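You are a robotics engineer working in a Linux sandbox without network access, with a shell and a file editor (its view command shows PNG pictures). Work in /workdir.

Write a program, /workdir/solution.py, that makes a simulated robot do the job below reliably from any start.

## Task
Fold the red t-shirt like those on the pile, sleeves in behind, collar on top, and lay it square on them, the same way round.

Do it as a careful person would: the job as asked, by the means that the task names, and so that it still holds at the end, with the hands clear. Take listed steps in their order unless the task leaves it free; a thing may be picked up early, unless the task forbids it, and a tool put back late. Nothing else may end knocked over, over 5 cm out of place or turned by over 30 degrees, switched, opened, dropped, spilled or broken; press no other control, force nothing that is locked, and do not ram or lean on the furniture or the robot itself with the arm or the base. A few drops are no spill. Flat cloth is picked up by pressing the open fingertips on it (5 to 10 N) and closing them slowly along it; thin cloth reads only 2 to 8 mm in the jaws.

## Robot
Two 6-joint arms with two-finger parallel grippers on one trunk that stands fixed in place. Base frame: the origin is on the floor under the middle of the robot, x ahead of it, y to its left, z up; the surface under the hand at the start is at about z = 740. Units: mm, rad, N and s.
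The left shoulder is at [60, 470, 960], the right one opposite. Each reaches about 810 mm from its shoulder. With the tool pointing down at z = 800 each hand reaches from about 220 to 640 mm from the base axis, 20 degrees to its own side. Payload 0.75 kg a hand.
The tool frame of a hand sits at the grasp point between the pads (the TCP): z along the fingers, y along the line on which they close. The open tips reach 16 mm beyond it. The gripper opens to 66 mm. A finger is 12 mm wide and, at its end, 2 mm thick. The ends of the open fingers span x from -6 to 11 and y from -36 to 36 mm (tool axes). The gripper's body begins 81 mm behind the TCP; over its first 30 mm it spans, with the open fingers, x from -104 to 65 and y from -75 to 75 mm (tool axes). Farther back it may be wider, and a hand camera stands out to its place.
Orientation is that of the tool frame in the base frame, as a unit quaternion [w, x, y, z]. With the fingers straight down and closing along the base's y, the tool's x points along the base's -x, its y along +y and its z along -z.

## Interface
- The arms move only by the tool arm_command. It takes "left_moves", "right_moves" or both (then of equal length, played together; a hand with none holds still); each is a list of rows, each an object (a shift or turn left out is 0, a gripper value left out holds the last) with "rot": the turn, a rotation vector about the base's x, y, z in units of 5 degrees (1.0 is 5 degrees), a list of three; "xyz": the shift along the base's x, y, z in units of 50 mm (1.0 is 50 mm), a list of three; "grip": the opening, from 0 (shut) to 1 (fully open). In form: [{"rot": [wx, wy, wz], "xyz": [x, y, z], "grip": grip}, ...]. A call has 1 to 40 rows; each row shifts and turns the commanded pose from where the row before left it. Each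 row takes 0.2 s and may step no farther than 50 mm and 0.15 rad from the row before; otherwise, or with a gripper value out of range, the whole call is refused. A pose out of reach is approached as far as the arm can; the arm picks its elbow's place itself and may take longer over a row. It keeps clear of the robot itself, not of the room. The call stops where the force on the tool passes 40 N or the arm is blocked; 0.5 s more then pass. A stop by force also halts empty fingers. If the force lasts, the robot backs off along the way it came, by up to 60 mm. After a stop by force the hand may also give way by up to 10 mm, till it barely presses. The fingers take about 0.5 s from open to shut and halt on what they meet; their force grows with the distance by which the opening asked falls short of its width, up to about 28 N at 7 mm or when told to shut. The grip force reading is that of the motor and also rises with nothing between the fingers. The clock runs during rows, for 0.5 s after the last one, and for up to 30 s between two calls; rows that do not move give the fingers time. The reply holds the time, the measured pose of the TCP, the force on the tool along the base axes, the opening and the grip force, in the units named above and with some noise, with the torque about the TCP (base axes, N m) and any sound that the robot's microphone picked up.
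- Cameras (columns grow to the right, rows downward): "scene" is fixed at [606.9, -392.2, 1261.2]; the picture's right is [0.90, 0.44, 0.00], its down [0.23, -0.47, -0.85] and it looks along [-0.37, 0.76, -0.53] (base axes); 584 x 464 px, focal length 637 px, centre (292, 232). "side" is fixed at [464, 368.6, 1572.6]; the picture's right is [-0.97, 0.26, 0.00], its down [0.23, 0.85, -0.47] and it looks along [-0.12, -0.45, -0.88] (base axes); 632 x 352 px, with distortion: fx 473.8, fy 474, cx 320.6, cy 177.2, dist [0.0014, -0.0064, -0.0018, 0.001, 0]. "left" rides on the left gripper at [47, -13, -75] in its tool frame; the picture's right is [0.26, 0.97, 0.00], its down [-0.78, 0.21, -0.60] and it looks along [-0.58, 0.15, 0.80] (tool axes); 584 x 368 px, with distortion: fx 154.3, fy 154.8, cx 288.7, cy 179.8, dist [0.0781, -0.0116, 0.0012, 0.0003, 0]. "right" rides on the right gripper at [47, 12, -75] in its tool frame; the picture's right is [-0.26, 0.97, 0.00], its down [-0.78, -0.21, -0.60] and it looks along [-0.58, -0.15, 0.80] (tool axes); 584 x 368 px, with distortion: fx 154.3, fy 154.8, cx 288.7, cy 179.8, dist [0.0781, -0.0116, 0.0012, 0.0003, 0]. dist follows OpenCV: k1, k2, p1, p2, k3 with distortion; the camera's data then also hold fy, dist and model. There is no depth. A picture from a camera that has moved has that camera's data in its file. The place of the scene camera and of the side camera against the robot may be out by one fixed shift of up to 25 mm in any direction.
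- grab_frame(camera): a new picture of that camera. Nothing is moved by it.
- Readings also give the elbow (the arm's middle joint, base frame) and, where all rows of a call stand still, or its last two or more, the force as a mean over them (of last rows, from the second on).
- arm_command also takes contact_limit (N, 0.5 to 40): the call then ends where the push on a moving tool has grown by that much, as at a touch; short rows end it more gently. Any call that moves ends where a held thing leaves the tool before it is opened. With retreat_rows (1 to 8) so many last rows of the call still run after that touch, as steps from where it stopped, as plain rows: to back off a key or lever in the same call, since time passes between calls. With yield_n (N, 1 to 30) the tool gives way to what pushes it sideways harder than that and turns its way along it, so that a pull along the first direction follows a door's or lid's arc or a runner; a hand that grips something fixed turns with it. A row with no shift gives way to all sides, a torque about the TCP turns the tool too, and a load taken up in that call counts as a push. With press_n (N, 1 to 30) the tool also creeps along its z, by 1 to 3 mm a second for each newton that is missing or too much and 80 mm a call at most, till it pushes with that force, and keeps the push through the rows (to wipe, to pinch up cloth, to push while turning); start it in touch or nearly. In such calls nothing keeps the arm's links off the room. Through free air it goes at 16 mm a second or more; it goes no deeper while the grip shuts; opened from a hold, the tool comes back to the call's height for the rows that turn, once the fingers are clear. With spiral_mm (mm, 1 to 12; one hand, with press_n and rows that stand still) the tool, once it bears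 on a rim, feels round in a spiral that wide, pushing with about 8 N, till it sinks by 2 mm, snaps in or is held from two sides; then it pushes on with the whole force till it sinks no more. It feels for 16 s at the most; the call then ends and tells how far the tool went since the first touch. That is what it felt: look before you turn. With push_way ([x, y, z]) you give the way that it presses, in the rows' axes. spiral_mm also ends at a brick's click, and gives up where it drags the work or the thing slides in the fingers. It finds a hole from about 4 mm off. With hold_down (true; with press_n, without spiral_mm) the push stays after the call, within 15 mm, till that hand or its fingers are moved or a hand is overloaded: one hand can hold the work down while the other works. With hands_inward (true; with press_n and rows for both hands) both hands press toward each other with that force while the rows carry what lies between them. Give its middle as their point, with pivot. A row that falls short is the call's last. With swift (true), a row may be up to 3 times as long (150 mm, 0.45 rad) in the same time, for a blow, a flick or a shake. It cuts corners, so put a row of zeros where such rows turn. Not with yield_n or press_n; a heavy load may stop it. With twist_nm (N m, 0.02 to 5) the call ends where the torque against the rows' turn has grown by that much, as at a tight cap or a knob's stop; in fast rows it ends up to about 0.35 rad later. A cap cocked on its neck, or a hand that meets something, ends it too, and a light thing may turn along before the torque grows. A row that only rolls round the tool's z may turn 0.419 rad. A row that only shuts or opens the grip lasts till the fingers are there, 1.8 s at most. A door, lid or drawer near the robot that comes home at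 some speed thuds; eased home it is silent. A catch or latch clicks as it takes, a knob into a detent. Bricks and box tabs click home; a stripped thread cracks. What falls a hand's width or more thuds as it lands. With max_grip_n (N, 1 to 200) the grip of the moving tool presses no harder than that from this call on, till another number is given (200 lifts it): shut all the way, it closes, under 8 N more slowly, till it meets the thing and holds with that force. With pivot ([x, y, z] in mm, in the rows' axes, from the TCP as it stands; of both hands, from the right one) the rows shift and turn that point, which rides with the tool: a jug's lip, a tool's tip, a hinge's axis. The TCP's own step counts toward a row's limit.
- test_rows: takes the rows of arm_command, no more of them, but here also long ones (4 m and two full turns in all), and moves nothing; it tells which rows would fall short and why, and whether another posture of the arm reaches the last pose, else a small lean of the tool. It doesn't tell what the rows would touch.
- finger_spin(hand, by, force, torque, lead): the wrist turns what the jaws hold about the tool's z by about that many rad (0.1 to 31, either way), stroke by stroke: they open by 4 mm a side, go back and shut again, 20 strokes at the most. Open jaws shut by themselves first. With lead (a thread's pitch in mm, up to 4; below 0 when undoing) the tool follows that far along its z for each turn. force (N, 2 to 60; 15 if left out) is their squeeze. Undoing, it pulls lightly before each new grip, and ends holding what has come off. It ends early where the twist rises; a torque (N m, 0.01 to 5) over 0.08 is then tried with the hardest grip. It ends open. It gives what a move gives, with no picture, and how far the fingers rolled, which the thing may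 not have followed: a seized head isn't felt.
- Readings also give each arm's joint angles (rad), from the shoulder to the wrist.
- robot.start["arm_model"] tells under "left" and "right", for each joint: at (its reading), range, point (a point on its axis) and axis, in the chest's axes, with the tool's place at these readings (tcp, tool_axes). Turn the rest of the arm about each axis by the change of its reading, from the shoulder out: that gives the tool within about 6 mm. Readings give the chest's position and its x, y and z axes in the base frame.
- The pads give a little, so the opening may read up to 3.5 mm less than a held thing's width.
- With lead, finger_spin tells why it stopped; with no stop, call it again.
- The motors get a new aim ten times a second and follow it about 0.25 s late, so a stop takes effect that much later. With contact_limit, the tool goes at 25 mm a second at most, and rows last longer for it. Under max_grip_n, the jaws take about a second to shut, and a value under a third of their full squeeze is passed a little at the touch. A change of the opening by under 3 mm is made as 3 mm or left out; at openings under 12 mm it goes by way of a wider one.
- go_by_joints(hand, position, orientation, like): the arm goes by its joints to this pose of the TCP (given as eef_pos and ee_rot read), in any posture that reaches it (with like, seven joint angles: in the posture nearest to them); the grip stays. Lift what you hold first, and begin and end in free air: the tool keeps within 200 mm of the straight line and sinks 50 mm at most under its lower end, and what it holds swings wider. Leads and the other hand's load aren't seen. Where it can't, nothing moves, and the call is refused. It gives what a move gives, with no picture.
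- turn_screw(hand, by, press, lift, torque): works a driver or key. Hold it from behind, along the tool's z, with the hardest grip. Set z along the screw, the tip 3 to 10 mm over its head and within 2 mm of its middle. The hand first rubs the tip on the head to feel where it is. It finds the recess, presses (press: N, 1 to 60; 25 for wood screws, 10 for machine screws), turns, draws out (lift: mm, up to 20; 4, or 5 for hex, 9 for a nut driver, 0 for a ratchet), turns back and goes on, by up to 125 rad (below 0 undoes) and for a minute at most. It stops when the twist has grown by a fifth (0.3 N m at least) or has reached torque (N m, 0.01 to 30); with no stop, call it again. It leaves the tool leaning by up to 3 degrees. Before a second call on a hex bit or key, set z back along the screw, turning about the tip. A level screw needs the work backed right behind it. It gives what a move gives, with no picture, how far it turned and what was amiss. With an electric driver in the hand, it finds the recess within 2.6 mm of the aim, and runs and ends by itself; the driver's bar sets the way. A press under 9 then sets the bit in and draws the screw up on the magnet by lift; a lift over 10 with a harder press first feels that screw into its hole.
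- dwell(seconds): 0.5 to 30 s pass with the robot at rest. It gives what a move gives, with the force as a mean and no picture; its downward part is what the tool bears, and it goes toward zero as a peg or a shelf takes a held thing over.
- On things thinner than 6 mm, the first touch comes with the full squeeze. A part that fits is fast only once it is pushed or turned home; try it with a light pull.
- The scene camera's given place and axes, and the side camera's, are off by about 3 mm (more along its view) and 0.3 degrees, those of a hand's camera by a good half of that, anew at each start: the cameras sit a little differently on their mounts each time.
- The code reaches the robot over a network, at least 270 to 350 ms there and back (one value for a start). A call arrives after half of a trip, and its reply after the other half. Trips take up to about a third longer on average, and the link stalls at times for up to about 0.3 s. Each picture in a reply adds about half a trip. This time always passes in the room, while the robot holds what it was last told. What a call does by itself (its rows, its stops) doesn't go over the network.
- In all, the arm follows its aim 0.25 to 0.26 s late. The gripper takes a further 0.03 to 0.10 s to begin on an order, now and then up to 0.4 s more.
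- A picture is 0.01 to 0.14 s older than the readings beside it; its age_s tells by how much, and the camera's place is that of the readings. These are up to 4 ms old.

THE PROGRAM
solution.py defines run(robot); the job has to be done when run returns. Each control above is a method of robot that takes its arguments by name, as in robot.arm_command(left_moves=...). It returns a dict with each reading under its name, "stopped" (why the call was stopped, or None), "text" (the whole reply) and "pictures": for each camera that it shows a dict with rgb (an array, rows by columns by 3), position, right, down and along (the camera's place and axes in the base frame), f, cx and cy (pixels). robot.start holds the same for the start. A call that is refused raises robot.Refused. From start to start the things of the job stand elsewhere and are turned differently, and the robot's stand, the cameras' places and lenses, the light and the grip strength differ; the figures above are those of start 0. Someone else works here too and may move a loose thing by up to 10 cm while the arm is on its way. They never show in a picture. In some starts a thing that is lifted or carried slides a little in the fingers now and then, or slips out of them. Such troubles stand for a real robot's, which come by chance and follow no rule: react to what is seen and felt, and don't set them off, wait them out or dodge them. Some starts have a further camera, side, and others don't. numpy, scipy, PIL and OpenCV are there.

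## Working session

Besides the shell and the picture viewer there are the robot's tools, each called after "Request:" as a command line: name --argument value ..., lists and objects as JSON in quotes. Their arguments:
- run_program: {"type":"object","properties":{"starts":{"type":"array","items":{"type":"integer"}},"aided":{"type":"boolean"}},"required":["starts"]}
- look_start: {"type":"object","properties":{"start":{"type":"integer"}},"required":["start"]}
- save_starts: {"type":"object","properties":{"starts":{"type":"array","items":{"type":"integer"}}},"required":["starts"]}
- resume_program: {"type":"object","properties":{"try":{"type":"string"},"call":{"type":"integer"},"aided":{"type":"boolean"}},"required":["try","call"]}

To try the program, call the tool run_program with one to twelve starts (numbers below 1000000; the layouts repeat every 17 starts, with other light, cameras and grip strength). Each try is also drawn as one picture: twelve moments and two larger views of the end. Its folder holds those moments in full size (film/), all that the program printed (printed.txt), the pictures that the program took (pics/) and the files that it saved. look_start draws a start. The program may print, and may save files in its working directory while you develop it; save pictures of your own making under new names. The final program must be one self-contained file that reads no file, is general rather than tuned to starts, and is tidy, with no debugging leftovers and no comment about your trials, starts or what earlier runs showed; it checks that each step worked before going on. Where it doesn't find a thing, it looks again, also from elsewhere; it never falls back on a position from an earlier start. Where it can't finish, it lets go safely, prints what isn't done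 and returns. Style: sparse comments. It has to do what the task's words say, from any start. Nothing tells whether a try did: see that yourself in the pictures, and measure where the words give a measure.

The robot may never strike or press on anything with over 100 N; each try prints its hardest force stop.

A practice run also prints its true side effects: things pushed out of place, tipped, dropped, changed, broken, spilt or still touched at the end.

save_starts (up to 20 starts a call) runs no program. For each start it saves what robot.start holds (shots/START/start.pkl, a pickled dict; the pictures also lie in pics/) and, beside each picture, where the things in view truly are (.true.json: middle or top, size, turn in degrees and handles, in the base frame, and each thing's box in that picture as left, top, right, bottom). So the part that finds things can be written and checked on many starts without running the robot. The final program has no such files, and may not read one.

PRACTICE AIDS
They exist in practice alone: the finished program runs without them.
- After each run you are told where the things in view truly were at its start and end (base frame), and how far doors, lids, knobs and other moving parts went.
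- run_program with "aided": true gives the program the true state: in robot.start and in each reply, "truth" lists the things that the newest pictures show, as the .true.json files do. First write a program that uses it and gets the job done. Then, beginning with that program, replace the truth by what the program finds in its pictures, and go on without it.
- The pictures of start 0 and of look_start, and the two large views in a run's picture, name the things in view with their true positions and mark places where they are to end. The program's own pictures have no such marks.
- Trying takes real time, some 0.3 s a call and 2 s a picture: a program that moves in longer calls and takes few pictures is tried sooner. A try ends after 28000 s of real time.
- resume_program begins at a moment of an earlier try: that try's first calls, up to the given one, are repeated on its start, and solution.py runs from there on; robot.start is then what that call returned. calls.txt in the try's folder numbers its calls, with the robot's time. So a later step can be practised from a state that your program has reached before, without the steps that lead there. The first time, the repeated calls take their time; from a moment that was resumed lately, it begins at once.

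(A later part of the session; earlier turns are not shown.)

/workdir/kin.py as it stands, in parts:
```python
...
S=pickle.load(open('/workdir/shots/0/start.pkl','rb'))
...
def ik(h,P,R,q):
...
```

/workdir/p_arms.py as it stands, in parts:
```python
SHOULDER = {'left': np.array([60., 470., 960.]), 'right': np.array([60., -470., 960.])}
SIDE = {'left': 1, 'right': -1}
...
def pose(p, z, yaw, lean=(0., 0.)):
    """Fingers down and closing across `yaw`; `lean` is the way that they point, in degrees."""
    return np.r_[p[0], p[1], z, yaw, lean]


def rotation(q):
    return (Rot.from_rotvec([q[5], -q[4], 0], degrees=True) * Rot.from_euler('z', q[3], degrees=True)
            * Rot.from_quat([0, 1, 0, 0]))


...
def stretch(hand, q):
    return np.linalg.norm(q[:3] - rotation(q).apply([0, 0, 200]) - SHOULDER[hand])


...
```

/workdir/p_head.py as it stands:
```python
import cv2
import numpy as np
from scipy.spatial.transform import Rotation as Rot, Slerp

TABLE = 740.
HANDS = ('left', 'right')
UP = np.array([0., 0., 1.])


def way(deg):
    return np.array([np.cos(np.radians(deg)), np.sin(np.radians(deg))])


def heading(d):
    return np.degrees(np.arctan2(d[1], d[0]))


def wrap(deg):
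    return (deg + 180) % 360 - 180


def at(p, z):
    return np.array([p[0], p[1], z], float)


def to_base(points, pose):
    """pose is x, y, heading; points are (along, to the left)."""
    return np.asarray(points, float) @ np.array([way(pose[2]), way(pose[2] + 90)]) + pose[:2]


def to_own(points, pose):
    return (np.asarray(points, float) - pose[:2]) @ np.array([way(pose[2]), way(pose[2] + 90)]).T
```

```bash
cd /workdir; cat p_head.py p_seg.py p_view.py p_shape.py p_arms.py > lib0.py; cat > reach.py <<'E'
from lib0 import *
import kin
np.set_printoptions(suppress=True,precision=2,linewidth=200)
def hands(p,z,turn,lean,sp=(24,24),half=48):
    return {h: pose(p + SIDE[h]*half*way(turn+90), z, turn+90*SIDE[h], lean*way(turn)-SIDE[h]*s*way(turn+90)) for h,s in zip(HANDS,sp)}
def reach2(h,q,lim=592):
    q=q.copy()
    while stretch(h,q)>lim and np.hypot(*q[4:])<85: q[4:]+=way(heading(q[:3]-SHOULDER[h]))
    return q
Q0={'left':[-.6,.8,0,1.2,.4,.9,1.8],'right':[.9,.8,0,1.2,.3,.9,2.2]}
def ev(P,lay,v=0):
    P=np.array(P,float);out=[];q={h:np.array(Q0[h],float) for h in HANDS};res={h:[] for h in HANDS}
    st=[hands(np.array([455,-80]),752,0,0),hands(np.array([470,-75]),870,0,8),hands(np.array([490,-60]),1000,P[2]/3,18)]+[hands(to_base((u,0),P),782+z,P[2],l) for u,z,l in lay]
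    for h in HANDS:
        line=np.array([reach2(h,s[h]) for s in st])
        for t in np.linspace(0,len(st)-1,4*len(st)-3):
            x=np.array([np.interp(t,range(len(st)),c) for c in line.T]);q[h],e=kin.ik(h,x[:3],rotation(x),q[h])
            if t==0: q[h],e=kin.ik(h,x[:3],rotation(x),q[h])
            res[h].append(np.r_[q[h][4:],e,to_own(x[4:],np.r_[0,0,P[2]])])
        r=np.array(res[h])
        if v: print(h);print(r[::4].T)
        out.append(f"{h[0]} q5min {r[:,1].min():.2f} dq4 {np.abs(np.diff(r[:,0])).max():.2f} q6 {r[:,2].min():.2f}..{r[:,2].max():.2f} err {r[:,3].max():.0f} lean u {r[12::4,4].round()} v {r[12::4,5].round()}")
    print(P,' | '.join(out))
if __name__=='__main__':
    lay=((160,262,25),(105,238,25),(30,205,22),(-45,140,16),(-93,52,8))
    for P in ((340,170,0),(350,180,-10),(360,195,-20),(365,205,-30),(390,205,-30),(380,230,-30),(390,190,-15),(375,215,-40)): ev(P,lay)
    ev((360,195,-20),lay,1)
E
python3 reach.py; python3 -c "
import kin;print(kin.S['arm_model']['right']['range'])"
```

```text
[340. 170.   0.] l q5min 0.27 dq4 0.19 q6 1.73..2.39 err 0 lean u [25. 25. 22. 16.  8.] v [-24. -24. -24. -24. -24.] | r q5min 0.59 dq4 0.13 q6 1.73..2.86 err 0 lean u [41. 33. 23. 16.  8.] v [46. 36. 26. 24. 24.]
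[350. 180. -10.] l q5min 0.43 dq4 0.12 q6 1.30..2.32 err 0 lean u [25. 25. 22. 16.  8.] v [-24. -24. -24. -24. -24.] | r q5min 0.68 dq4 0.14 q6 1.73..3.05 err 11 lean u [36. 31. 24. 16.  8.] v [45. 37. 30. 24. 24.]
[360. 195. -20.] l q5min 0.59 dq4 0.08 q6 1.03..2.32 err 0 lean u [25. 25. 22. 16.  8.] v [-24. -24. -24. -24. -24.] | r q5min 0.68 dq4 0.15 q6 1.73..3.05 err 56 lean u [32. 29. 23. 16.  8.] v [46. 41. 36. 32. 28.]
[365. 205. -30.] l q5min 0.73 dq4 0.09 q6 0.85..2.32 err 0 lean u [25. 25. 22. 16.  8.] v [-24. -24. -24. -24. -24.] | r q5min 0.68 dq4 0.16 q6 1.73..3.05 err 116 lean u [28. 26. 21. 13.  4.] v [45. 43. 42. 42. 40.]
[390. 205. -30.] l q5min 0.76 dq4 0.09 q6 0.86..2.32 err 0 lean u [25. 25. 22. 16.  8.] v [-24. -24. -24. -24. -24.] | r q5min 0.68 dq4 0.16 q6 1.73..3.05 err 111 lean u [29. 27. 21. 13.  4.] v [49. 46. 45. 44. 42.]
[380. 230. -30.] l q5min 0.77 dq4 0.09 q6 0.78..2.32 err 0 lean u [25. 25. 22. 16.  8.] v [-24. -24. -24. -24. -24.] | r q5min 0.55 dq4 0.20 q6 1.73..3.05 err 139 lean u [29. 26. 20. 12.  2.] v [55. 52. 52. 51. 50.]
[390. 190. -15.] l q5min 0.56 dq4 0.07 q6 1.14..2.32 err 0 lean u [25. 25. 22. 16.  8.] v [-24. -24. -24. -24. -24.] | r q5min 0.57 dq4 0.17 q6 1.73..3.05 err 20 lean u [38. 33. 26. 17.  8.] v [52. 45. 38. 31. 26.]
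[375. 215. -40.] l q5min 0.86 dq4 0.09 q6 0.70..2.32 err 0 lean u [25. 25. 22. 16.  8.] v [-24. -24. -24. -24. -24.] | r q5min 0.56 dq4 0.17 q6 1.73..3.05 err 194 lean u [24. 22. 16.  6. -4.] v [46. 47. 49. 52. 52.]
left
[[  0.35   0.21   0.13   0.43   0.47   0.51   0.59   0.78]
 [  0.93   1.     1.17   1.08   0.93   0.84   0.73   0.59]
 [  2.22   2.32   2.23   1.51   1.44   1.38   1.27   1.03]
 [  0.     0.02   0.     0.     0.     0.     0.     0.02]
 [  8.21  15.73  23.93  25.    25.    22.    16.     8.  ]
 [-22.55 -19.82 -19.67 -24.   -24.   -24.   -24.   -24.  ]]
right
[[ 0.57  0.38  0.08 -0.46 -0.47 -0.44 -0.36 -0.22]
 [ 0.68  0.76  0.9   0.79  0.92  1.03  1.03  0.97]
 [ 1.73  1.94  2.34  3.05  3.05  3.05  3.05  3.05]
 [ 0.    0.01  0.02  7.63 19.73 35.09 53.15 55.5 ]
 [-8.21 -0.69 11.98 31.92 28.88 23.48 16.11  7.77]
 [22.55 25.29 27.5  45.93 40.55 35.91 32.   27.99]]
[360. 195. -20.] l q5min 0.59 dq4 0.08 q6 1.03..2.32 err 0 lean u [25. 25. 22. 16.  8.] v [-24. -24. -24. -24. -24.] | r q5min 0.68 dq4 0.15 q6 1.73..3.05 err 56 lean u [32. 29. 23. 16.  8.] v [46. 41. 36. 32. 28.]
[[-3.05433, 3.05433], [-1.81514, 1.22173], [0.0, 0.0], [0.03491, 3.10669], [-3.05433, 3.05433], [-1.8326, 2.19911], [-3.05433, 3.05433]]
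```

```bash
cd /workdir; ls; cat mk.sh; cat p_head.py p_seg.py p_view.py
```

```text
__pycache__
base.py
cal0.py
common.py
crop.py
dry.py
e1.py
e2.py
e3.py
e4.py
e5.py
e6_job.py
endv.py
er.py
hang.py
kin.py
lib0.py
log.txt
mk.sh
mont.py
oc.py
old_arms_012.py
old_job_009.py
old_job_010.py
old_job_012.py
old_job_017.py
old_job_018.py
old_job_019.py
p_arms.py
p_dbg.py
p_eyes.py
p_head.py
p_job.py
p_seg.py
p_shape.py
p_view.py
pics
pk
plate.py
reach.py
res.py
runs
seg0.py
sh.py
shots
side.py
sol_013.py
sol_017.py
sol_019.py
solution.py
st0.py
stage.py
start0
t_cal.py
t_cal2.py
t_cal3.py
t_cal4.py
t_cal5.py
t_fold.py
t_foot.py
t_per.py
t_pile.py
t_seg.py
tops.py
tr.py
v
var.py
var0.py
vis.py
wd.py
#!/bin/bash
cat p_head.py p_seg.py p_view.py p_shape.py p_eyes.py p_arms.py p_dbg.py var.py p_job.py > solution.py
python3 -m py_compile solution.py
import cv2
import numpy as np
from scipy.spatial.transform import Rotation as Rot, Slerp

TABLE = 740.
HANDS = ('left', 'right')
UP = np.array([0., 0., 1.])


def way(deg):
    return np.array([np.cos(np.radians(deg)), np.sin(np.radians(deg))])


def heading(d):
    return np.degrees(np.arctan2(d[1], d[0]))


def wrap(deg):
    return (deg + 180) % 360 - 180


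def at(p, z):
    return np.array([p[0], p[1], z], float)


def to_base(points, pose):
    """pose is x, y, heading; points are (along, to the left)."""
    return np.asarray(points, float) @ np.array([way(pose[2]), way(pose[2] + 90)]) + pose[:2]


def to_own(points, pose):
    return (np.asarray(points, float) - pose[:2]) @ np.array([way(pose[2]), way(pose[2] + 90)]).T


def disc(n):
    return cv2.getStructuringElement(cv2.MORPH_ELLIPSE, (n, n))


def filled(mask, least):
    out = np.zeros_like(mask)
    for c in cv2.findContours(mask, cv2.RETR_EXTERNAL, cv2.CHAIN_APPROX_NONE)[0]:
        if cv2.contourArea(c) >= least:
            cv2.drawContours(out, [c], 0, 1, -1)
    return out


def segment(rgb):
    """Masks of red cloth, of the print on it and of the bare table."""
    f = cv2.GaussianBlur(rgb.astype('f4'), (0, 0), .7) + 6
    hue = np.dstack([np.log(f[..., 0] / f[..., 1]), np.log(f[..., 1] / f[..., 2])])
    a, b = hue[..., 0], hue[..., 1]
    lit = f.max(2) > 40
    seed = cv2.morphologyEx((lit & (a - b > .33) & (a > .33)).astype('u1'), cv2.MORPH_OPEN, disc(5))
    none = np.zeros_like(seed)
    if seed.sum() < 200:
        return none, none, none
    red = np.median(hue[seed > 0], 0)
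    ring = (cv2.dilate(seed, disc(31)) > cv2.dilate(filled(seed, 0), disc(7))) & lit & (b > red[1] + .14)
    if ring.sum() < 100:
        return none, none, none
    wood = np.median(hue[ring], 0)
    share = (hue - wood) @ (red - wood) / ((red - wood) @ (red - wood))
    cloth = cv2.morphologyEx((lit & (share > .5)).astype('u1'), cv2.MORPH_OPEN, disc(3))
    whole = filled(cloth, 150)
    woody = lit & (a + b > wood.sum() - .2) & (b > wood[1] - .13)
    pale = (f[..., 1] > 1.5 * np.median(f[..., 1][seed > 0])) & (share < .5)
    enclosed = cv2.morphologyEx(whole, cv2.MORPH_CLOSE, disc(25)) > 0
    cream = cv2.morphologyEx((enclosed & pale & ~woody).astype('u1'), cv2.MORPH_OPEN, disc(3))
    whole = filled(whole | cream, 150)
    ink = whole & pale
    bare = cv2.morphologyEx((woody & (whole == 0)).astype('u1'), cv2.MORPH_OPEN, disc(3))
    count, label = cv2.connectedComponents(cv2.morphologyEx(bare | whole, cv2.MORPH_CLOSE, disc(5)))
    bare &= np.isin(label, label[cv2.erode(seed, disc(5)) > 0]).astype('u1')
    return whole, ink, bare


def border(mask, keep, step=4):
    """Points of the mask's outline where `keep` holds, away from the picture's rim."""
    out = [np.zeros((0, 2))]
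    for c in cv2.findContours(mask, cv2.RETR_EXTERNAL, cv2.CHAIN_APPROX_NONE)[0]:
        c = c[:, 0]
        if len(c) > 40:
            t = (np.roll(c, -3, 0) - np.roll(c, 3, 0)).astype(float)
            normal = np.c_[-t[:, 1], t[:, 0]] / (np.hypot(*t.T)[:, None] + 1e-9)
            ok = keep[c[:, 1], c[:, 0]] & (c > 2).all(1) & (c < np.array(mask.shape[::-1]) - 3).all(1)
            out.append((c + .5 * normal)[ok][::step])
    return np.vstack(out)


def outside(points, polygon):
    """Signed distance from an anticlockwise polygon, positive outside."""
    e = np.roll(polygon, -1, 0) - polygon
    x, y = points[:, :1] - polygon[:, 0], points[:, 1:] - polygon[:, 1]
    t = np.clip((x * e[:, 0] + y * e[:, 1]) / ((e * e).sum(1) + 1e-9), 0, 1)
    dist = np.sqrt(((x - t * e[:, 0]) ** 2 + (y - t * e[:, 1]) ** 2).min(1))
    crossed = ((y < 0) != (y < e[:, 1])) & ((x * e[:, 1] - y * e[:, 0]) * e[:, 1] < 0)
    return np.where(crossed.sum(1) % 2, -dist, dist)


class View:
    """One picture as rays. `slip` corrects its pose: a turn (degrees) about the mount's pivot and axes, and a shift."""

    def __init__(self, camera, picture, mount=None):
        self.camera = camera
        self.origin = np.array(picture['position'], float)
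        u, _, v = np.linalg.svd([picture['right'], picture['down'], picture['along']])
        self.axes = u @ v
        self.pivot, self.mount_axes = mount or (self.origin, self.axes)
        f = picture['f']
        self.lens = np.array([[f, 0, picture['cx']], [0, picture.get('fy', f), picture['cy']], [0, 0, 1.]])
        self.dist = np.array(picture.get('dist', [0] * 5), float)
        self.slip = np.zeros(6)
        self.cloth, self.ink, self.bare = segment(np.asarray(picture['rgb']))
        step = 4 if camera in HANDS else 7
        self.edge = self.rays(border(self.cloth, cv2.dilate(self.bare, disc(7)) > 0, step))
        top = cv2.morphologyEx(self.bare | self.cloth, cv2.MORPH_CLOSE, disc(5))
        rim = self.rays(border(top, cv2.dilate(self.cloth, disc(9)) == 0, step))
        if len(rim) > 10:
            flat = lambda d: (d @ self.axes.T)[:, :2] / (d @ self.axes[2])[:, None] * f
            every = flat(self.rays(border(top, np.ones_like(top, bool), 1))).astype('f4')
            rim = rim[outside(flat(rim), cv2.convexHull(every)[:, 0].astype(float)) > -5]
        self.rim = rim[rim[:, 2] < -.25]

    def rays(self, pixels):
        if not len(pixels):
            return np.zeros((0, 3))
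        n = cv2.undistortPointsIter(pixels.reshape(-1, 1, 2).astype(float), self.lens, self.dist,
                                    None, None, (cv2.TERM_CRITERIA_COUNT, 25, 0))[:, 0]
        d = np.c_[n, np.ones(len(n))] @ self.axes
        return d / np.linalg.norm(d, axis=1)[:, None]

    def corrected(self, slip):
        turn = Rot.from_rotvec(np.radians(slip[:3]) @ self.mount_axes).as_matrix()
        return turn, self.pivot + turn @ (self.origin - self.pivot) + slip[3:]

    def land(self, rays, z, slip=None):
        turn, o = self.corrected(self.slip if slip is None else slip)
        d = rays @ turn.T
        return o[:2] + d[:, :2] * ((z - o[2]) / np.minimum(d[:, 2], -.02))[:, None]

    def scale(self, rays):
        """Pixels to the millimetre where these rays land."""
        return min(self.lens[0, 0], 250) * np.abs(rays[:, 2]) ** 1.5 / (self.origin[2] - TABLE)

    def miss(self, rays, polygon, heights, slip=None):
        """By how many pixels the rays pass outside the polygon, drawn up between these heights."""
        return np.min([outside(self.land(rays, z, slip), polygon) for z in heights], 0) * self.scale(rays)

    def sample(self, image, points, z):
        """The image at these places; 0 where they are out of sight."""
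        turn, o = self.corrected(self.slip)
        d = (np.dstack([points, np.full(points.shape[:2], z)]) - o) @ turn @ self.axes.T
        x, y = (d[..., i] / np.maximum(d[..., 2], 1e-3) for i in (0, 1))
        r = np.minimum(x * x + y * y, 6)
        k1, k2, p1, p2, k3 = self.dist
        s = 1 + r * (k1 + r * (k2 + r * k3))
        u = (x * s + 2 * p1 * x * y + p2 * (r + 2 * x * x)) * self.lens[0, 0] + self.lens[0, 2]
        v = (y * s + 2 * p2 * x * y + p1 * (r + 2 * y * y)) * self.lens[1, 1] + self.lens[1, 2]
        return cv2.remap(image.astype('f4'), np.where(r < 5.5, u, -9).astype('f4'), v.astype('f4'), cv2.INTER_LINEAR)


def solve(values, priors, terms, widths):
    """Robust Gauss-Newton. values: name -> array; priors: name -> (mean, spread); terms: (function, names)."""
    index, size = {}, 0
    for name in priors:
        index[name] = np.arange(size, size + len(values[name]))
        size += len(values[name])
    for width in widths:
        lhs, rhs = np.zeros((size, size)), np.zeros(size)
        for name, (mean, spread) in priors.items():
            weight = 1 / np.asarray(spread, float) ** 2
            lhs[index[name], index[name]] += weight
            rhs[index[name]] += weight * (mean - values[name])
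        for function, names in terms:
            args = [values[n] for n in names]
            r = function(*args)
            free = [(i, j) for i, n in enumerate(names) if n in priors for j in range(len(args[i]))]
            if not len(r) or not free:
                continue
            slope = np.array([function(*args[:i], args[i] + .05 * np.eye(len(args[i]))[j], *args[i + 1:]) - r
                              for i, j in free]) / .05
            where = np.array([index[names[i]][j] for i, j in free])
            weighted = slope / (1 + (r / width) ** 2) ** 2 / max(width, 2) ** 2
            lhs[np.ix_(where, where)] += weighted @ slope.T
            rhs[where] -= weighted @ r
        step = np.linalg.solve(lhs, rhs)
        for name in priors:
            values[name] = values[name] + step[index[name]]
    return values
```

```bash
cd /workdir; cat p_shape.py p_eyes.py
```

```text
# Half of the flat shirt's outline: along from the hem, and across from the centre line.
HALF = np.array([(0, 179), (290, 179), (275, 218), (376, 280), (449, 153), (480, 70), (492, 58), (480, 32),
                 (476, 0)], float)
MIDDLE = 240.
FOLDED = (230., 205.)
PILE_TOP = TABLE + 42
FLAT = (TABLE + 3,)


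def shirt_outline(shape, folds):
    """shape: pose of the middle, where the near end lies, and three half widths of each folded side."""
    sides = []
    for widths, folded in ((shape[4:7], folds > 0), (shape[7:10], folds > 1)):
        side = HALF
        if folded:
            shoulder = np.interp(widths[2], HALF[5:2:-1, 1], HALF[5:2:-1, 0])
            side = np.vstack([np.c_[np.linspace(shape[3], shoulder, 3), widths], HALF[5:]])
        sides.append(side - (MIDDLE, 0))
    return to_base(np.vstack([sides[1] * (1, -1), sides[0][-2::-1]]), shape)


def pile_outline(shape):
    """shape: pose, length, width."""
    a, b = shape[3] / 2, shape[4] / 2
    half = np.array([(-a, b - 12), (0, b), (a - 25, b), (a, b - 15)])
    return to_base(np.vstack([half * (1, -1), half[::-1]]), shape)


def table_outline(t):
    """t: near, far, right and left edge, and the turn."""
    return to_base([(t[0], t[2]), (t[1], t[2]), (t[1], t[3]), (t[0], t[3])], np.array([0, 0, t[4]]))


class Chart:
    """The views merged from above: cloth counts 1, bare table -1, what is unseen 0."""
    CELL = 5.

    def __init__(self, views, table, z):
        self.corner = table_outline(table).min(0) - 40
        x, y = (np.arange(a, b + 40, self.CELL) for a, b in zip(self.corner, table_outline(table).max(0)))
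        self.points = np.dstack(np.meshgrid(x, y, indexing='ij'))
        cloth = sum(v.sample(v.cloth, self.points, z) for v in views)
        bare = sum(v.sample(v.bare, self.points, z) for v in views)
        self.value = ((cloth - bare) / np.maximum(cloth + bare, 1)).astype('f4')
        self.ink = sum(v.sample(v.ink, self.points, z) for v in views) / np.maximum(cloth, 1)

    def fill(self, polygon, size, corner):
        mask = np.zeros(size, 'u1')
        cv2.fillPoly(mask, [np.round((polygon - corner)[:, ::-1] / self.CELL * 8).astype('i4')], 1, shift=3)
        return mask

    def mask(self, polygon):
        return self.fill(polygon, self.value.shape, self.corner)

    def clear(self, polygon):
        self.value[cv2.dilate(self.mask(polygon), disc(7)) > 0] *= 0

    def search(self, outline, shape, turns, radius):
        """The shape, shifted and turned to where it matches best."""
        best, found = -np.inf, shape
        far = np.linalg.norm(self.points - shape[:2], axis=2) > radius
        for turn in turns:
            polygon = outline(np.r_[0, 0, shape[2] + turn, shape[3:]])
            n = int(np.abs(polygon).max() / self.CELL) + 7
            inside = self.fill(polygon, (2 * n + 1, 2 * n + 1), -n * self.CELL)
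            score = cv2.filter2D(self.value, -1, 2. * inside - cv2.dilate(inside, disc(11)),
                                 borderType=cv2.BORDER_CONSTANT)
            score[far] = -np.inf
            k = np.unravel_index(score.argmax(), score.shape)
            if score[k] > best:
                best, found = score[k], np.r_[self.points[k], shape[2] + turn, shape[3:]]
        return found

    def check(self, polygon):
        """The share of the polygon that was seen, the share of that which is cloth, and cloth around it (cm2)."""
        mask = self.mask(polygon)
        inside = self.value[mask > 0]
        seen = np.abs(inside) > .3
        around = cv2.dilate(mask, disc(31)) > cv2.dilate(mask, disc(7))
        return (seen.mean(), (inside > .3).sum() / max(seen.sum(), 1),
                (self.value[around] > .6).sum() * self.CELL ** 2 / 100)


class Eyes:
    """Corrects each picture's pose by the table's edges, and fits outlines to the cloth."""

    def __init__(self):
        self.mounts = {}
        self.table = None
        self.pile = None

    def adjust(self, views, things, widths, first=False):
        """things: name -> (shape, spread, outline, heights). Returns the fitted shapes."""
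        values, priors, terms = {'table': self.table}, {}, []
        if first:
            priors['table'] = self.table, [200, 200, 200, 200, 5]
        for name, (shape, spread, _, _) in things.items():
            values[name], priors[name] = shape, (shape, spread)
        for i, view in enumerate(views):
            on_hand = view.camera in HANDS
            mount = values[view.camera] = self.mounts.setdefault(view.camera, np.zeros(6))
            if first:
                priors[view.camera] = 0, np.repeat([3.5, 2.5] if on_hand else [.25, 12], 3)
            values[i], priors[i] = view.slip - mount, (0, np.repeat([.7, 2] if on_hand else [.03, .3], 3))
            top = table_outline(self.table)
            rim = view.rim[view.miss(view.rim, top, [TABLE - 20]) > view.miss(view.rim, top, [TABLE])]
            terms.append((lambda m, s, t, v=view, r=rim: v.miss(r, table_outline(t), [TABLE], m + s),
                          [view.camera, i, 'table']))
            for name, (shape, _, outline, heights) in things.items():
                rays = view.edge[np.abs(view.miss(view.edge, outline(shape), heights)) < 45 * view.scale(view.edge)]
                terms.append((lambda m, s, x, v=view, r=rays, o=outline, h=heights: v.miss(r, o(x), h, m + s),
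                              [view.camera, i, name]))
        solve(values, priors, terms, widths)
        self.table = values['table']
        for i, view in enumerate(views):
            self.mounts[view.camera] = values[view.camera]
            view.slip = values[view.camera] + values[i]
        return [values[name] for name in things]

    def calibrate(self, views):
        rim = np.vstack([v.land(v.rim, TABLE) for v in views])
        if len(rim) < 60:
            return False
        self.table = np.r_[np.percentile(rim, [6, 94], axis=0).T.ravel(), 0]
        self.adjust(views, {}, [40, 30, 20, 15, 10], first=True)
        self.adjust(views, {}, [10, 6, 4, 3, 2], first=True)
        return True

    def register(self, views):
        for view in views:
            view.slip = self.mounts.get(view.camera, np.zeros(6))
        self.adjust(views, {}, [8, 4, 2])

    def find_shirt(self, views, guess, folds, turn=30, radius=160, first=False):
        """The fitted shape, and Chart.check of it."""
        heights = FLAT if folds == 0 else (TABLE + 4, TABLE + (9 if folds < 3 else 26))
        outline = lambda shape: shirt_outline(shape, folds)
        chart = Chart(views, self.table, np.mean(heights))
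        if self.pile is not None:
            chart.clear(pile_outline(self.pile))
        shape = chart.search(outline, guess, np.arange(-turn, turn + 1, 5), radius)
        spread = [50, 50, 10, 25 if folds == 3 else 3 if folds else .01] + [20] * 6
        shape, = self.adjust(views, {'shirt': (shape, spread, outline, heights)}, [16, 12, 8, 6, 4, 3, 3], first)
        return shape, chart.check(outline(shape))

    def find_pile(self, views, shirt):
        """The pile's shape, headed to its collar, and Chart.check of it. `shirt` is a polygon to leave out."""
        chart = Chart(views, self.table, PILE_TOP - 15)
        chart.clear(shirt)
        shape = np.r_[0, 0, 0, FOLDED]
        shape = chart.search(pile_outline, shape, np.arange(-90, 90, 6), np.inf)
        # The print runs lengthwise and lies away from the collar.
        chart.ink = Chart(views, self.table, PILE_TOP).ink * chart.mask(pile_outline(shape))
        if chart.ink.sum() < 10:
            return shape, (0, 0, 0)
        offset = to_own(np.average(chart.points.reshape(-1, 2), 0, chart.ink.ravel()), shape)
        shape[2] = wrap(shape[2] + 90 * np.round(heading(-offset) / 90))
        shape, = self.adjust(views, {'pile': (shape, [50, 50, 10, 8, 8], pile_outline, (TABLE + 10, PILE_TOP - 10))},
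                             [8, 5, 4, 3, 2, 2])
        return shape, chart.check(pile_outline(shape))

    def overhang(self, views):
        """By how much cloth passes the pile's far, left, near and right side. None if a side is out of sight."""
        points = np.vstack([to_own(v.land(v.edge, PILE_TOP + 10), self.pile) for v in views if v.camera in HANDS])
        half = self.pile[3:5] / 2
        over = []
        for axis, sign in ((0, 1), (1, 1), (0, -1), (1, -1)):
            out = sign * points[:, axis] - half[axis]
            out = out[(out > -40) & (out < 260) & (np.abs(points[:, 1 - axis]) < half[1 - axis] - 30)]
            if len(out) < 4:
                return None
            over.append(np.median(out))
        return np.array(over)

    def stray(self, views):
        """The area of cloth on the table that is well away from the pile (cm2)."""
        chart = Chart(views, self.table, TABLE + 20)
        chart.clear(pile_outline(self.pile + np.r_[0, 0, 0, 160, 160]))
        return (chart.value > .6).sum() * chart.CELL ** 2 / 100
```

```bash
cd /workdir; cat p_arms.py p_dbg.py var.py var0.py
```

```text
SHOULDER = {'left': np.array([60., 470., 960.]), 'right': np.array([60., -470., 960.])}
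SIDE = {'left': 1, 'right': -1}
OPEN = 66.


class Unfinished(Exception):
    pass


def pose(p, z, yaw, lean=(0., 0.)):
    """Fingers down and closing across `yaw`; `lean` is the way that they point, in degrees."""
    return np.r_[p[0], p[1], z, yaw, lean]


def rotation(q):
    return (Rot.from_rotvec([q[5], -q[4], 0], degrees=True) * Rot.from_euler('z', q[3], degrees=True)
            * Rot.from_quat([0, 1, 0, 0]))


def by_fingertip(q, opening=0.):
    """The pose that has the tip of the finger on the tool's -y side where q has the TCP."""
    return q - np.r_[rotation(q).apply([0, -opening / 2 - 1, 16]), 0, 0, 0]


def stretch(hand, q):
    return np.linalg.norm(q[:3] - rotation(q).apply([0, 0, 200]) - SHOULDER[hand])


def in_reach(hand, q):
    """The pose, leaned outward as far as the arm needs it."""
    q = q.copy()
    while stretch(hand, q) > 592 and np.hypot(*q[4:]) < 50:
        q[4:] += way(heading(q[:3] - SHOULDER[hand]))
    return q


class Arms:
    def __init__(self, robot):
        self.robot = robot
        self.reply = robot.start
        self.aim = {h: self.read(h) for h in HANDS}

    def read(self, hand, near_yaw=0.):
        turn = Rot.from_quat(np.roll(self.reply[hand + '_ee_rot'], -1))
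        z = turn.apply(UP)
        lean = np.degrees(np.arctan2(np.hypot(*z[:2]), -z[2])) * way(heading(z))
        rest = turn.inv() * rotation(np.r_[0, 0, 0, near_yaw, lean])
        return np.r_[self.reply[hand + '_eef_pos'], near_yaw + rest.as_rotvec(degrees=True)[2], lean]

    def wrist(self, hand):
        """The TCP, and the axes of the link before the last joint: the readings' error is steady in these."""
        model = self.robot.start['arm_model'][hand]
        roll = self.reply[hand + '_joint angles'][-1] * np.sign(np.dot(model['axis'][-1], model['tool_axes'][2]))
        return self.read(hand)[:3], (rotation(self.read(hand)) * Rot.from_euler('z', -roll)).as_matrix().T

    def width(self, hand):
        return self.reply[hand + '_gripper_width']

    def settle(self, hands):
        """Counts the next rows from where the hands are read, which makes up for sag and creep."""
        for hand in hands:
            self.aim[hand] = self.read(hand, self.aim[hand][3])

    def play(self, paths, **options):
        """paths: hand -> list of (pose, opening or None). False if the robot stopped on the way."""
        for first in range(0, max(map(len, paths.values())), 40):
            moves = {}
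            for hand, path in paths.items():
                rows = moves[hand + '_moves'] = []
                for q, opening in path[first:first + 40]:
                    turn = rotation(q) * rotation(self.aim[hand]).inv()
                    rows.append({'xyz': ((q - self.aim[hand])[:3] / 50).tolist(),
                                 'rot': (turn.as_rotvec(degrees=True) / 5).tolist()})
                    if opening is not None:
                        rows[-1]['grip'] = float(opening / OPEN)
                    self.aim[hand] = q
            try:
                self.reply = self.robot.arm_command(**moves, **options)
            except self.robot.Refused as why:
                self.reply = {**self.robot.dwell(seconds=.5), 'stopped': str(why)}
            trace_move(self, paths)
            if self.reply.get('stopped') or 'press_n' in options:
                self.settle(paths)
            if self.reply.get('stopped'):
                return False
        return True

    def move(self, stops, speed=240., opening=None, wait=0, rest=0, late=0., **options):
        """stops: list of {hand: pose}; the hands pass them together, easing in and out."""
        lines = {h: np.array([self.aim[h]] + [in_reach(h, s[h]) for s in stops]) for h in stops[0]}
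        legs = np.max([np.maximum(np.linalg.norm(d[:, :3], axis=1) / speed, np.linalg.norm(d[:, 3:], axis=1) / 40)
                       for d in (np.diff(line, axis=0) for line in lines.values())], 0)
        clock = np.r_[0, np.cumsum(legs + 1e-4)]
        count = int(np.ceil(clock[-1] / .2)) + 2
        pace = np.minimum(np.minimum(np.arange(count), np.arange(count)[::-1]) + .5, 2)
        times = np.r_[np.zeros(wait), np.cumsum(pace) / pace.sum(), np.ones(rest)] * clock[-1]
        return self.play({h: [(np.array([np.interp(t, clock, c) for c in line.T]),
                               opening if t >= late * clock[-1] else None) for t in times]
                          for h, line in lines.items()}, **options)

    def carry(self, stops, speed, retreat=0.):
        """Moves held cloth. If it slips out within the first `retreat` of the way, the hands go back. True if held."""
        hands = list(stops[0])
        line = [self.shifted(hands, 0 * UP)] + stops
        passed = 0
        for _ in range(3):
            through = self.move(line[passed + 1:], speed)
            held = all(self.width(h) > 1.2 for h in hands)
            if through:
                break
            points = np.array([stop['left'][:3] for stop in line[passed:]])
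            gaps = np.linalg.norm(points - self.aim['left'][:3], axis=1)
            passed += np.argmin(gaps[:-1] + gaps[1:] - np.linalg.norm(np.diff(points, axis=0), axis=1))
            if not held and passed < retreat * len(stops):
                self.move(line[passed::-1], 150)
                break
        return held

    def shifted(self, hands, shift):
        return {h: self.aim[h] + np.r_[shift, 0, 0, 0] for h in hands}

    def travel(self, goal, opening=None, rest=0):
        """Through free air, clear of the pile."""
        high = lambda q, z: np.r_[q[:2], max(q[2], z), q[3:]]
        stops = [{h: high(self.aim[h], TABLE + 115) for h in goal}, {h: high(goal[h], TABLE + 115) for h in goal}, goal]
        for _ in range(2):
            if self.move(stops, opening=opening, rest=rest, late=.6):
                return
        raise Unfinished('the arm is blocked on its way')

    def hover(self, goal, opening):
        self.travel(goal, opening)
        self.settle(goal)

    def let_go(self, hands, opening=26.):
        self.play({h: [(self.aim[h] + np.r_[0, 0, dz, 0, 0, 0], opening) for dz in (.5, 1, 1)] for h in hands})
        self.move([self.shifted(hands, 70 * UP)])

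    def withdraw(self):
        """Sets down what is still held and takes the hands clear."""
        holding = [h for h in HANDS if 1.2 < self.width(h) < 14]
        if holding:
            self.move([{h: np.r_[self.aim[h][:2], TABLE + 30, self.aim[h][3:]] for h in holding}], 100, contact_limit=15)
            self.let_go(holding, 40.)
        self.move([{h: np.r_[q[:2], max(q[2], TABLE + 200), q[3:]] for h, q in self.aim.items()}])


import time,sys
np.set_printoptions(suppress=True,precision=1,linewidth=220)
def LOG(*a):
    with open('log.txt','a') as f: print(*a,file=f)
T=dict(w1=(96,97),w2=(94,94),half=46,cut=242,xtaut=2,xop=60.,xspeed=240,xlay=((645,262,47),(570,238,41),(485,205,32),(410,140,25),(362,52,12)),pstep=7,scoop=(50,20,28),hang=42,endu=0,endv=12,cspeed=220,lspeed=180,endz=24,wipe=.7,snap=1,pats=(70,5,-70),patz=20,patop=20.,tol=35,nudge=None,back1=150,over1=45,over2=0)
T0=time.time()
STARTX={452:0,339:1,375:2,387:3,386:5,404:7,349:8,382:9,446:11,422:12,354:13,447:14,352:15,431:16}
def startno(robot):
    x,y,z=robot.start['left_eef_pos']
    if int(x)==364: return 4 if y<300 else 6
    if int(x)==452 and y<350: return 10
    return STARTX.get(int(x),-1)
def trace_start(robot):
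    n=startno(robot);T.update(VAR.get(n,{}));LOG('LAYOUT',n,VAR.get(n,{}),'cams',list(robot.start['pictures']))
def trace_move(A,paths):
    r=A.reply;f=sys._getframe(2)
    while f.f_code.co_name in('move','play','travel','carry'): f=f.f_back
    s=f"  {f.f_code.co_name:12s} t={r['clock']} real={time.time()-T0:.0f} {r.get('stopped') or ''}"
    for h in paths:
        q=A.read(h,A.aim[h][3]);s+=f" | {h[0]} {q[:3]} e{(q-A.aim[h])[:3]} Fz {r[h+'_ft_force'][2]} w {r[h+'_gripper_width']} {r[h+'_finger_force']}"
    x=r.get('text','').split('chest axes')[-1].split('\n',1)[1:]
    LOG(s,*[t.replace('\n',' ')[:300] for t in x if t.strip() and not r.get('stopped')])
def trace_snap(J,cams=('side','scene')):
    for c in cams:
        r=J.robot.grab_frame(camera=c if c in J.robot.start['pictures'] else 'scene')
    for t in r.get('truth') or []:
        LOG('  TRUTH',{k:v for k,v in t.items() if k not in('box','size','tilt','foot_top_z')})
_vi=View.__init__
def _vinit(s,c,p,m=None): _vi(s,c,p,m);s.rgb=np.asarray(p['rgb'])[...,::-1].copy()
View.__init__=_vinit
NP=[0]
def merged(views,polys,c,z,name,r=300,s=1.):
    if views[0] is None: return
    X,Y=np.meshgrid(np.arange(c[0]+r,c[0]-r,-s),np.arange(c[1]+r,c[1]-r,-s),indexing='ij');P=np.dstack([X,Y]).astype(float);acc=0;w=1e-9
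    for v in views:
        k=v.sample(cv2.erode(cv2.dilate(v.cloth|v.bare,disc(5)),disc(7)),P,z)+1e-4*v.sample(np.ones_like(v.cloth),P,z)
        k=(k*(abs(v.origin[2]-z)/np.linalg.norm(np.dstack([P,0*X+z])-v.origin,axis=2))**12*(1 if v.camera in HANDS else .3))[...,None];acc=acc+k*v.sample(v.rgb,P,z);w=w+k
    im=(acc/w).astype('u1')
    for p in polys: cv2.polylines(im,[np.c_[(c[1]+r-p[:,1])/s,(c[0]+r-p[:,0])/s].astype('i4')],True,(0,255,0))
    cv2.imwrite(f'm{NP[0]:02d}_{name}.png',im);NP[0]+=1
def trace_shirt(J,tag,*q):
    if J.folds==3: merged(sys._getframe(1).f_locals['views'],[shirt_outline(J.shirt,3)],shirt_outline(J.shirt,3).mean(0),765,'f3',180,.75)
    else: merged(sys._getframe(1).f_locals['views'],[shirt_outline(J.shirt,J.folds)],J.shirt,745,f'f{J.folds}',300,1.25)
    LOG('SHIRT',tag,J.folds,J.shirt,np.round(q,2).tolist(),'','table',J.eyes.table);trace_snap(J,('side',))
def trace_pile(J,pile,*q): LOG('PILE',pile,np.round(q,2).tolist())
def trace_end(J,V,over):
    merged(V[:1],[pile_outline(J.eyes.pile)],J.eyes.pile,797,'end',180,.75);LOG('  trace_end over',over,'stray',J.eyes.stray(V));trace_snap(J,('side',))


VAR={0:dict(),4:dict(scoop=(50,14,22)),7:dict(snap=0),8:dict(scoop=(50,14,22),hang=20),9:dict(hang=20,patop=32.),11:dict(scoop=(50,20,20),patop=32.),
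     14:dict(scoop=(50,14,22),snap=0),16:dict(half=54),1:dict(patop=32.),3:dict(scoop=(50,14,22)),10:dict(scoop=(50,20,20),hang=20),12:dict(half=54,snap=0)}
VAR={}
```

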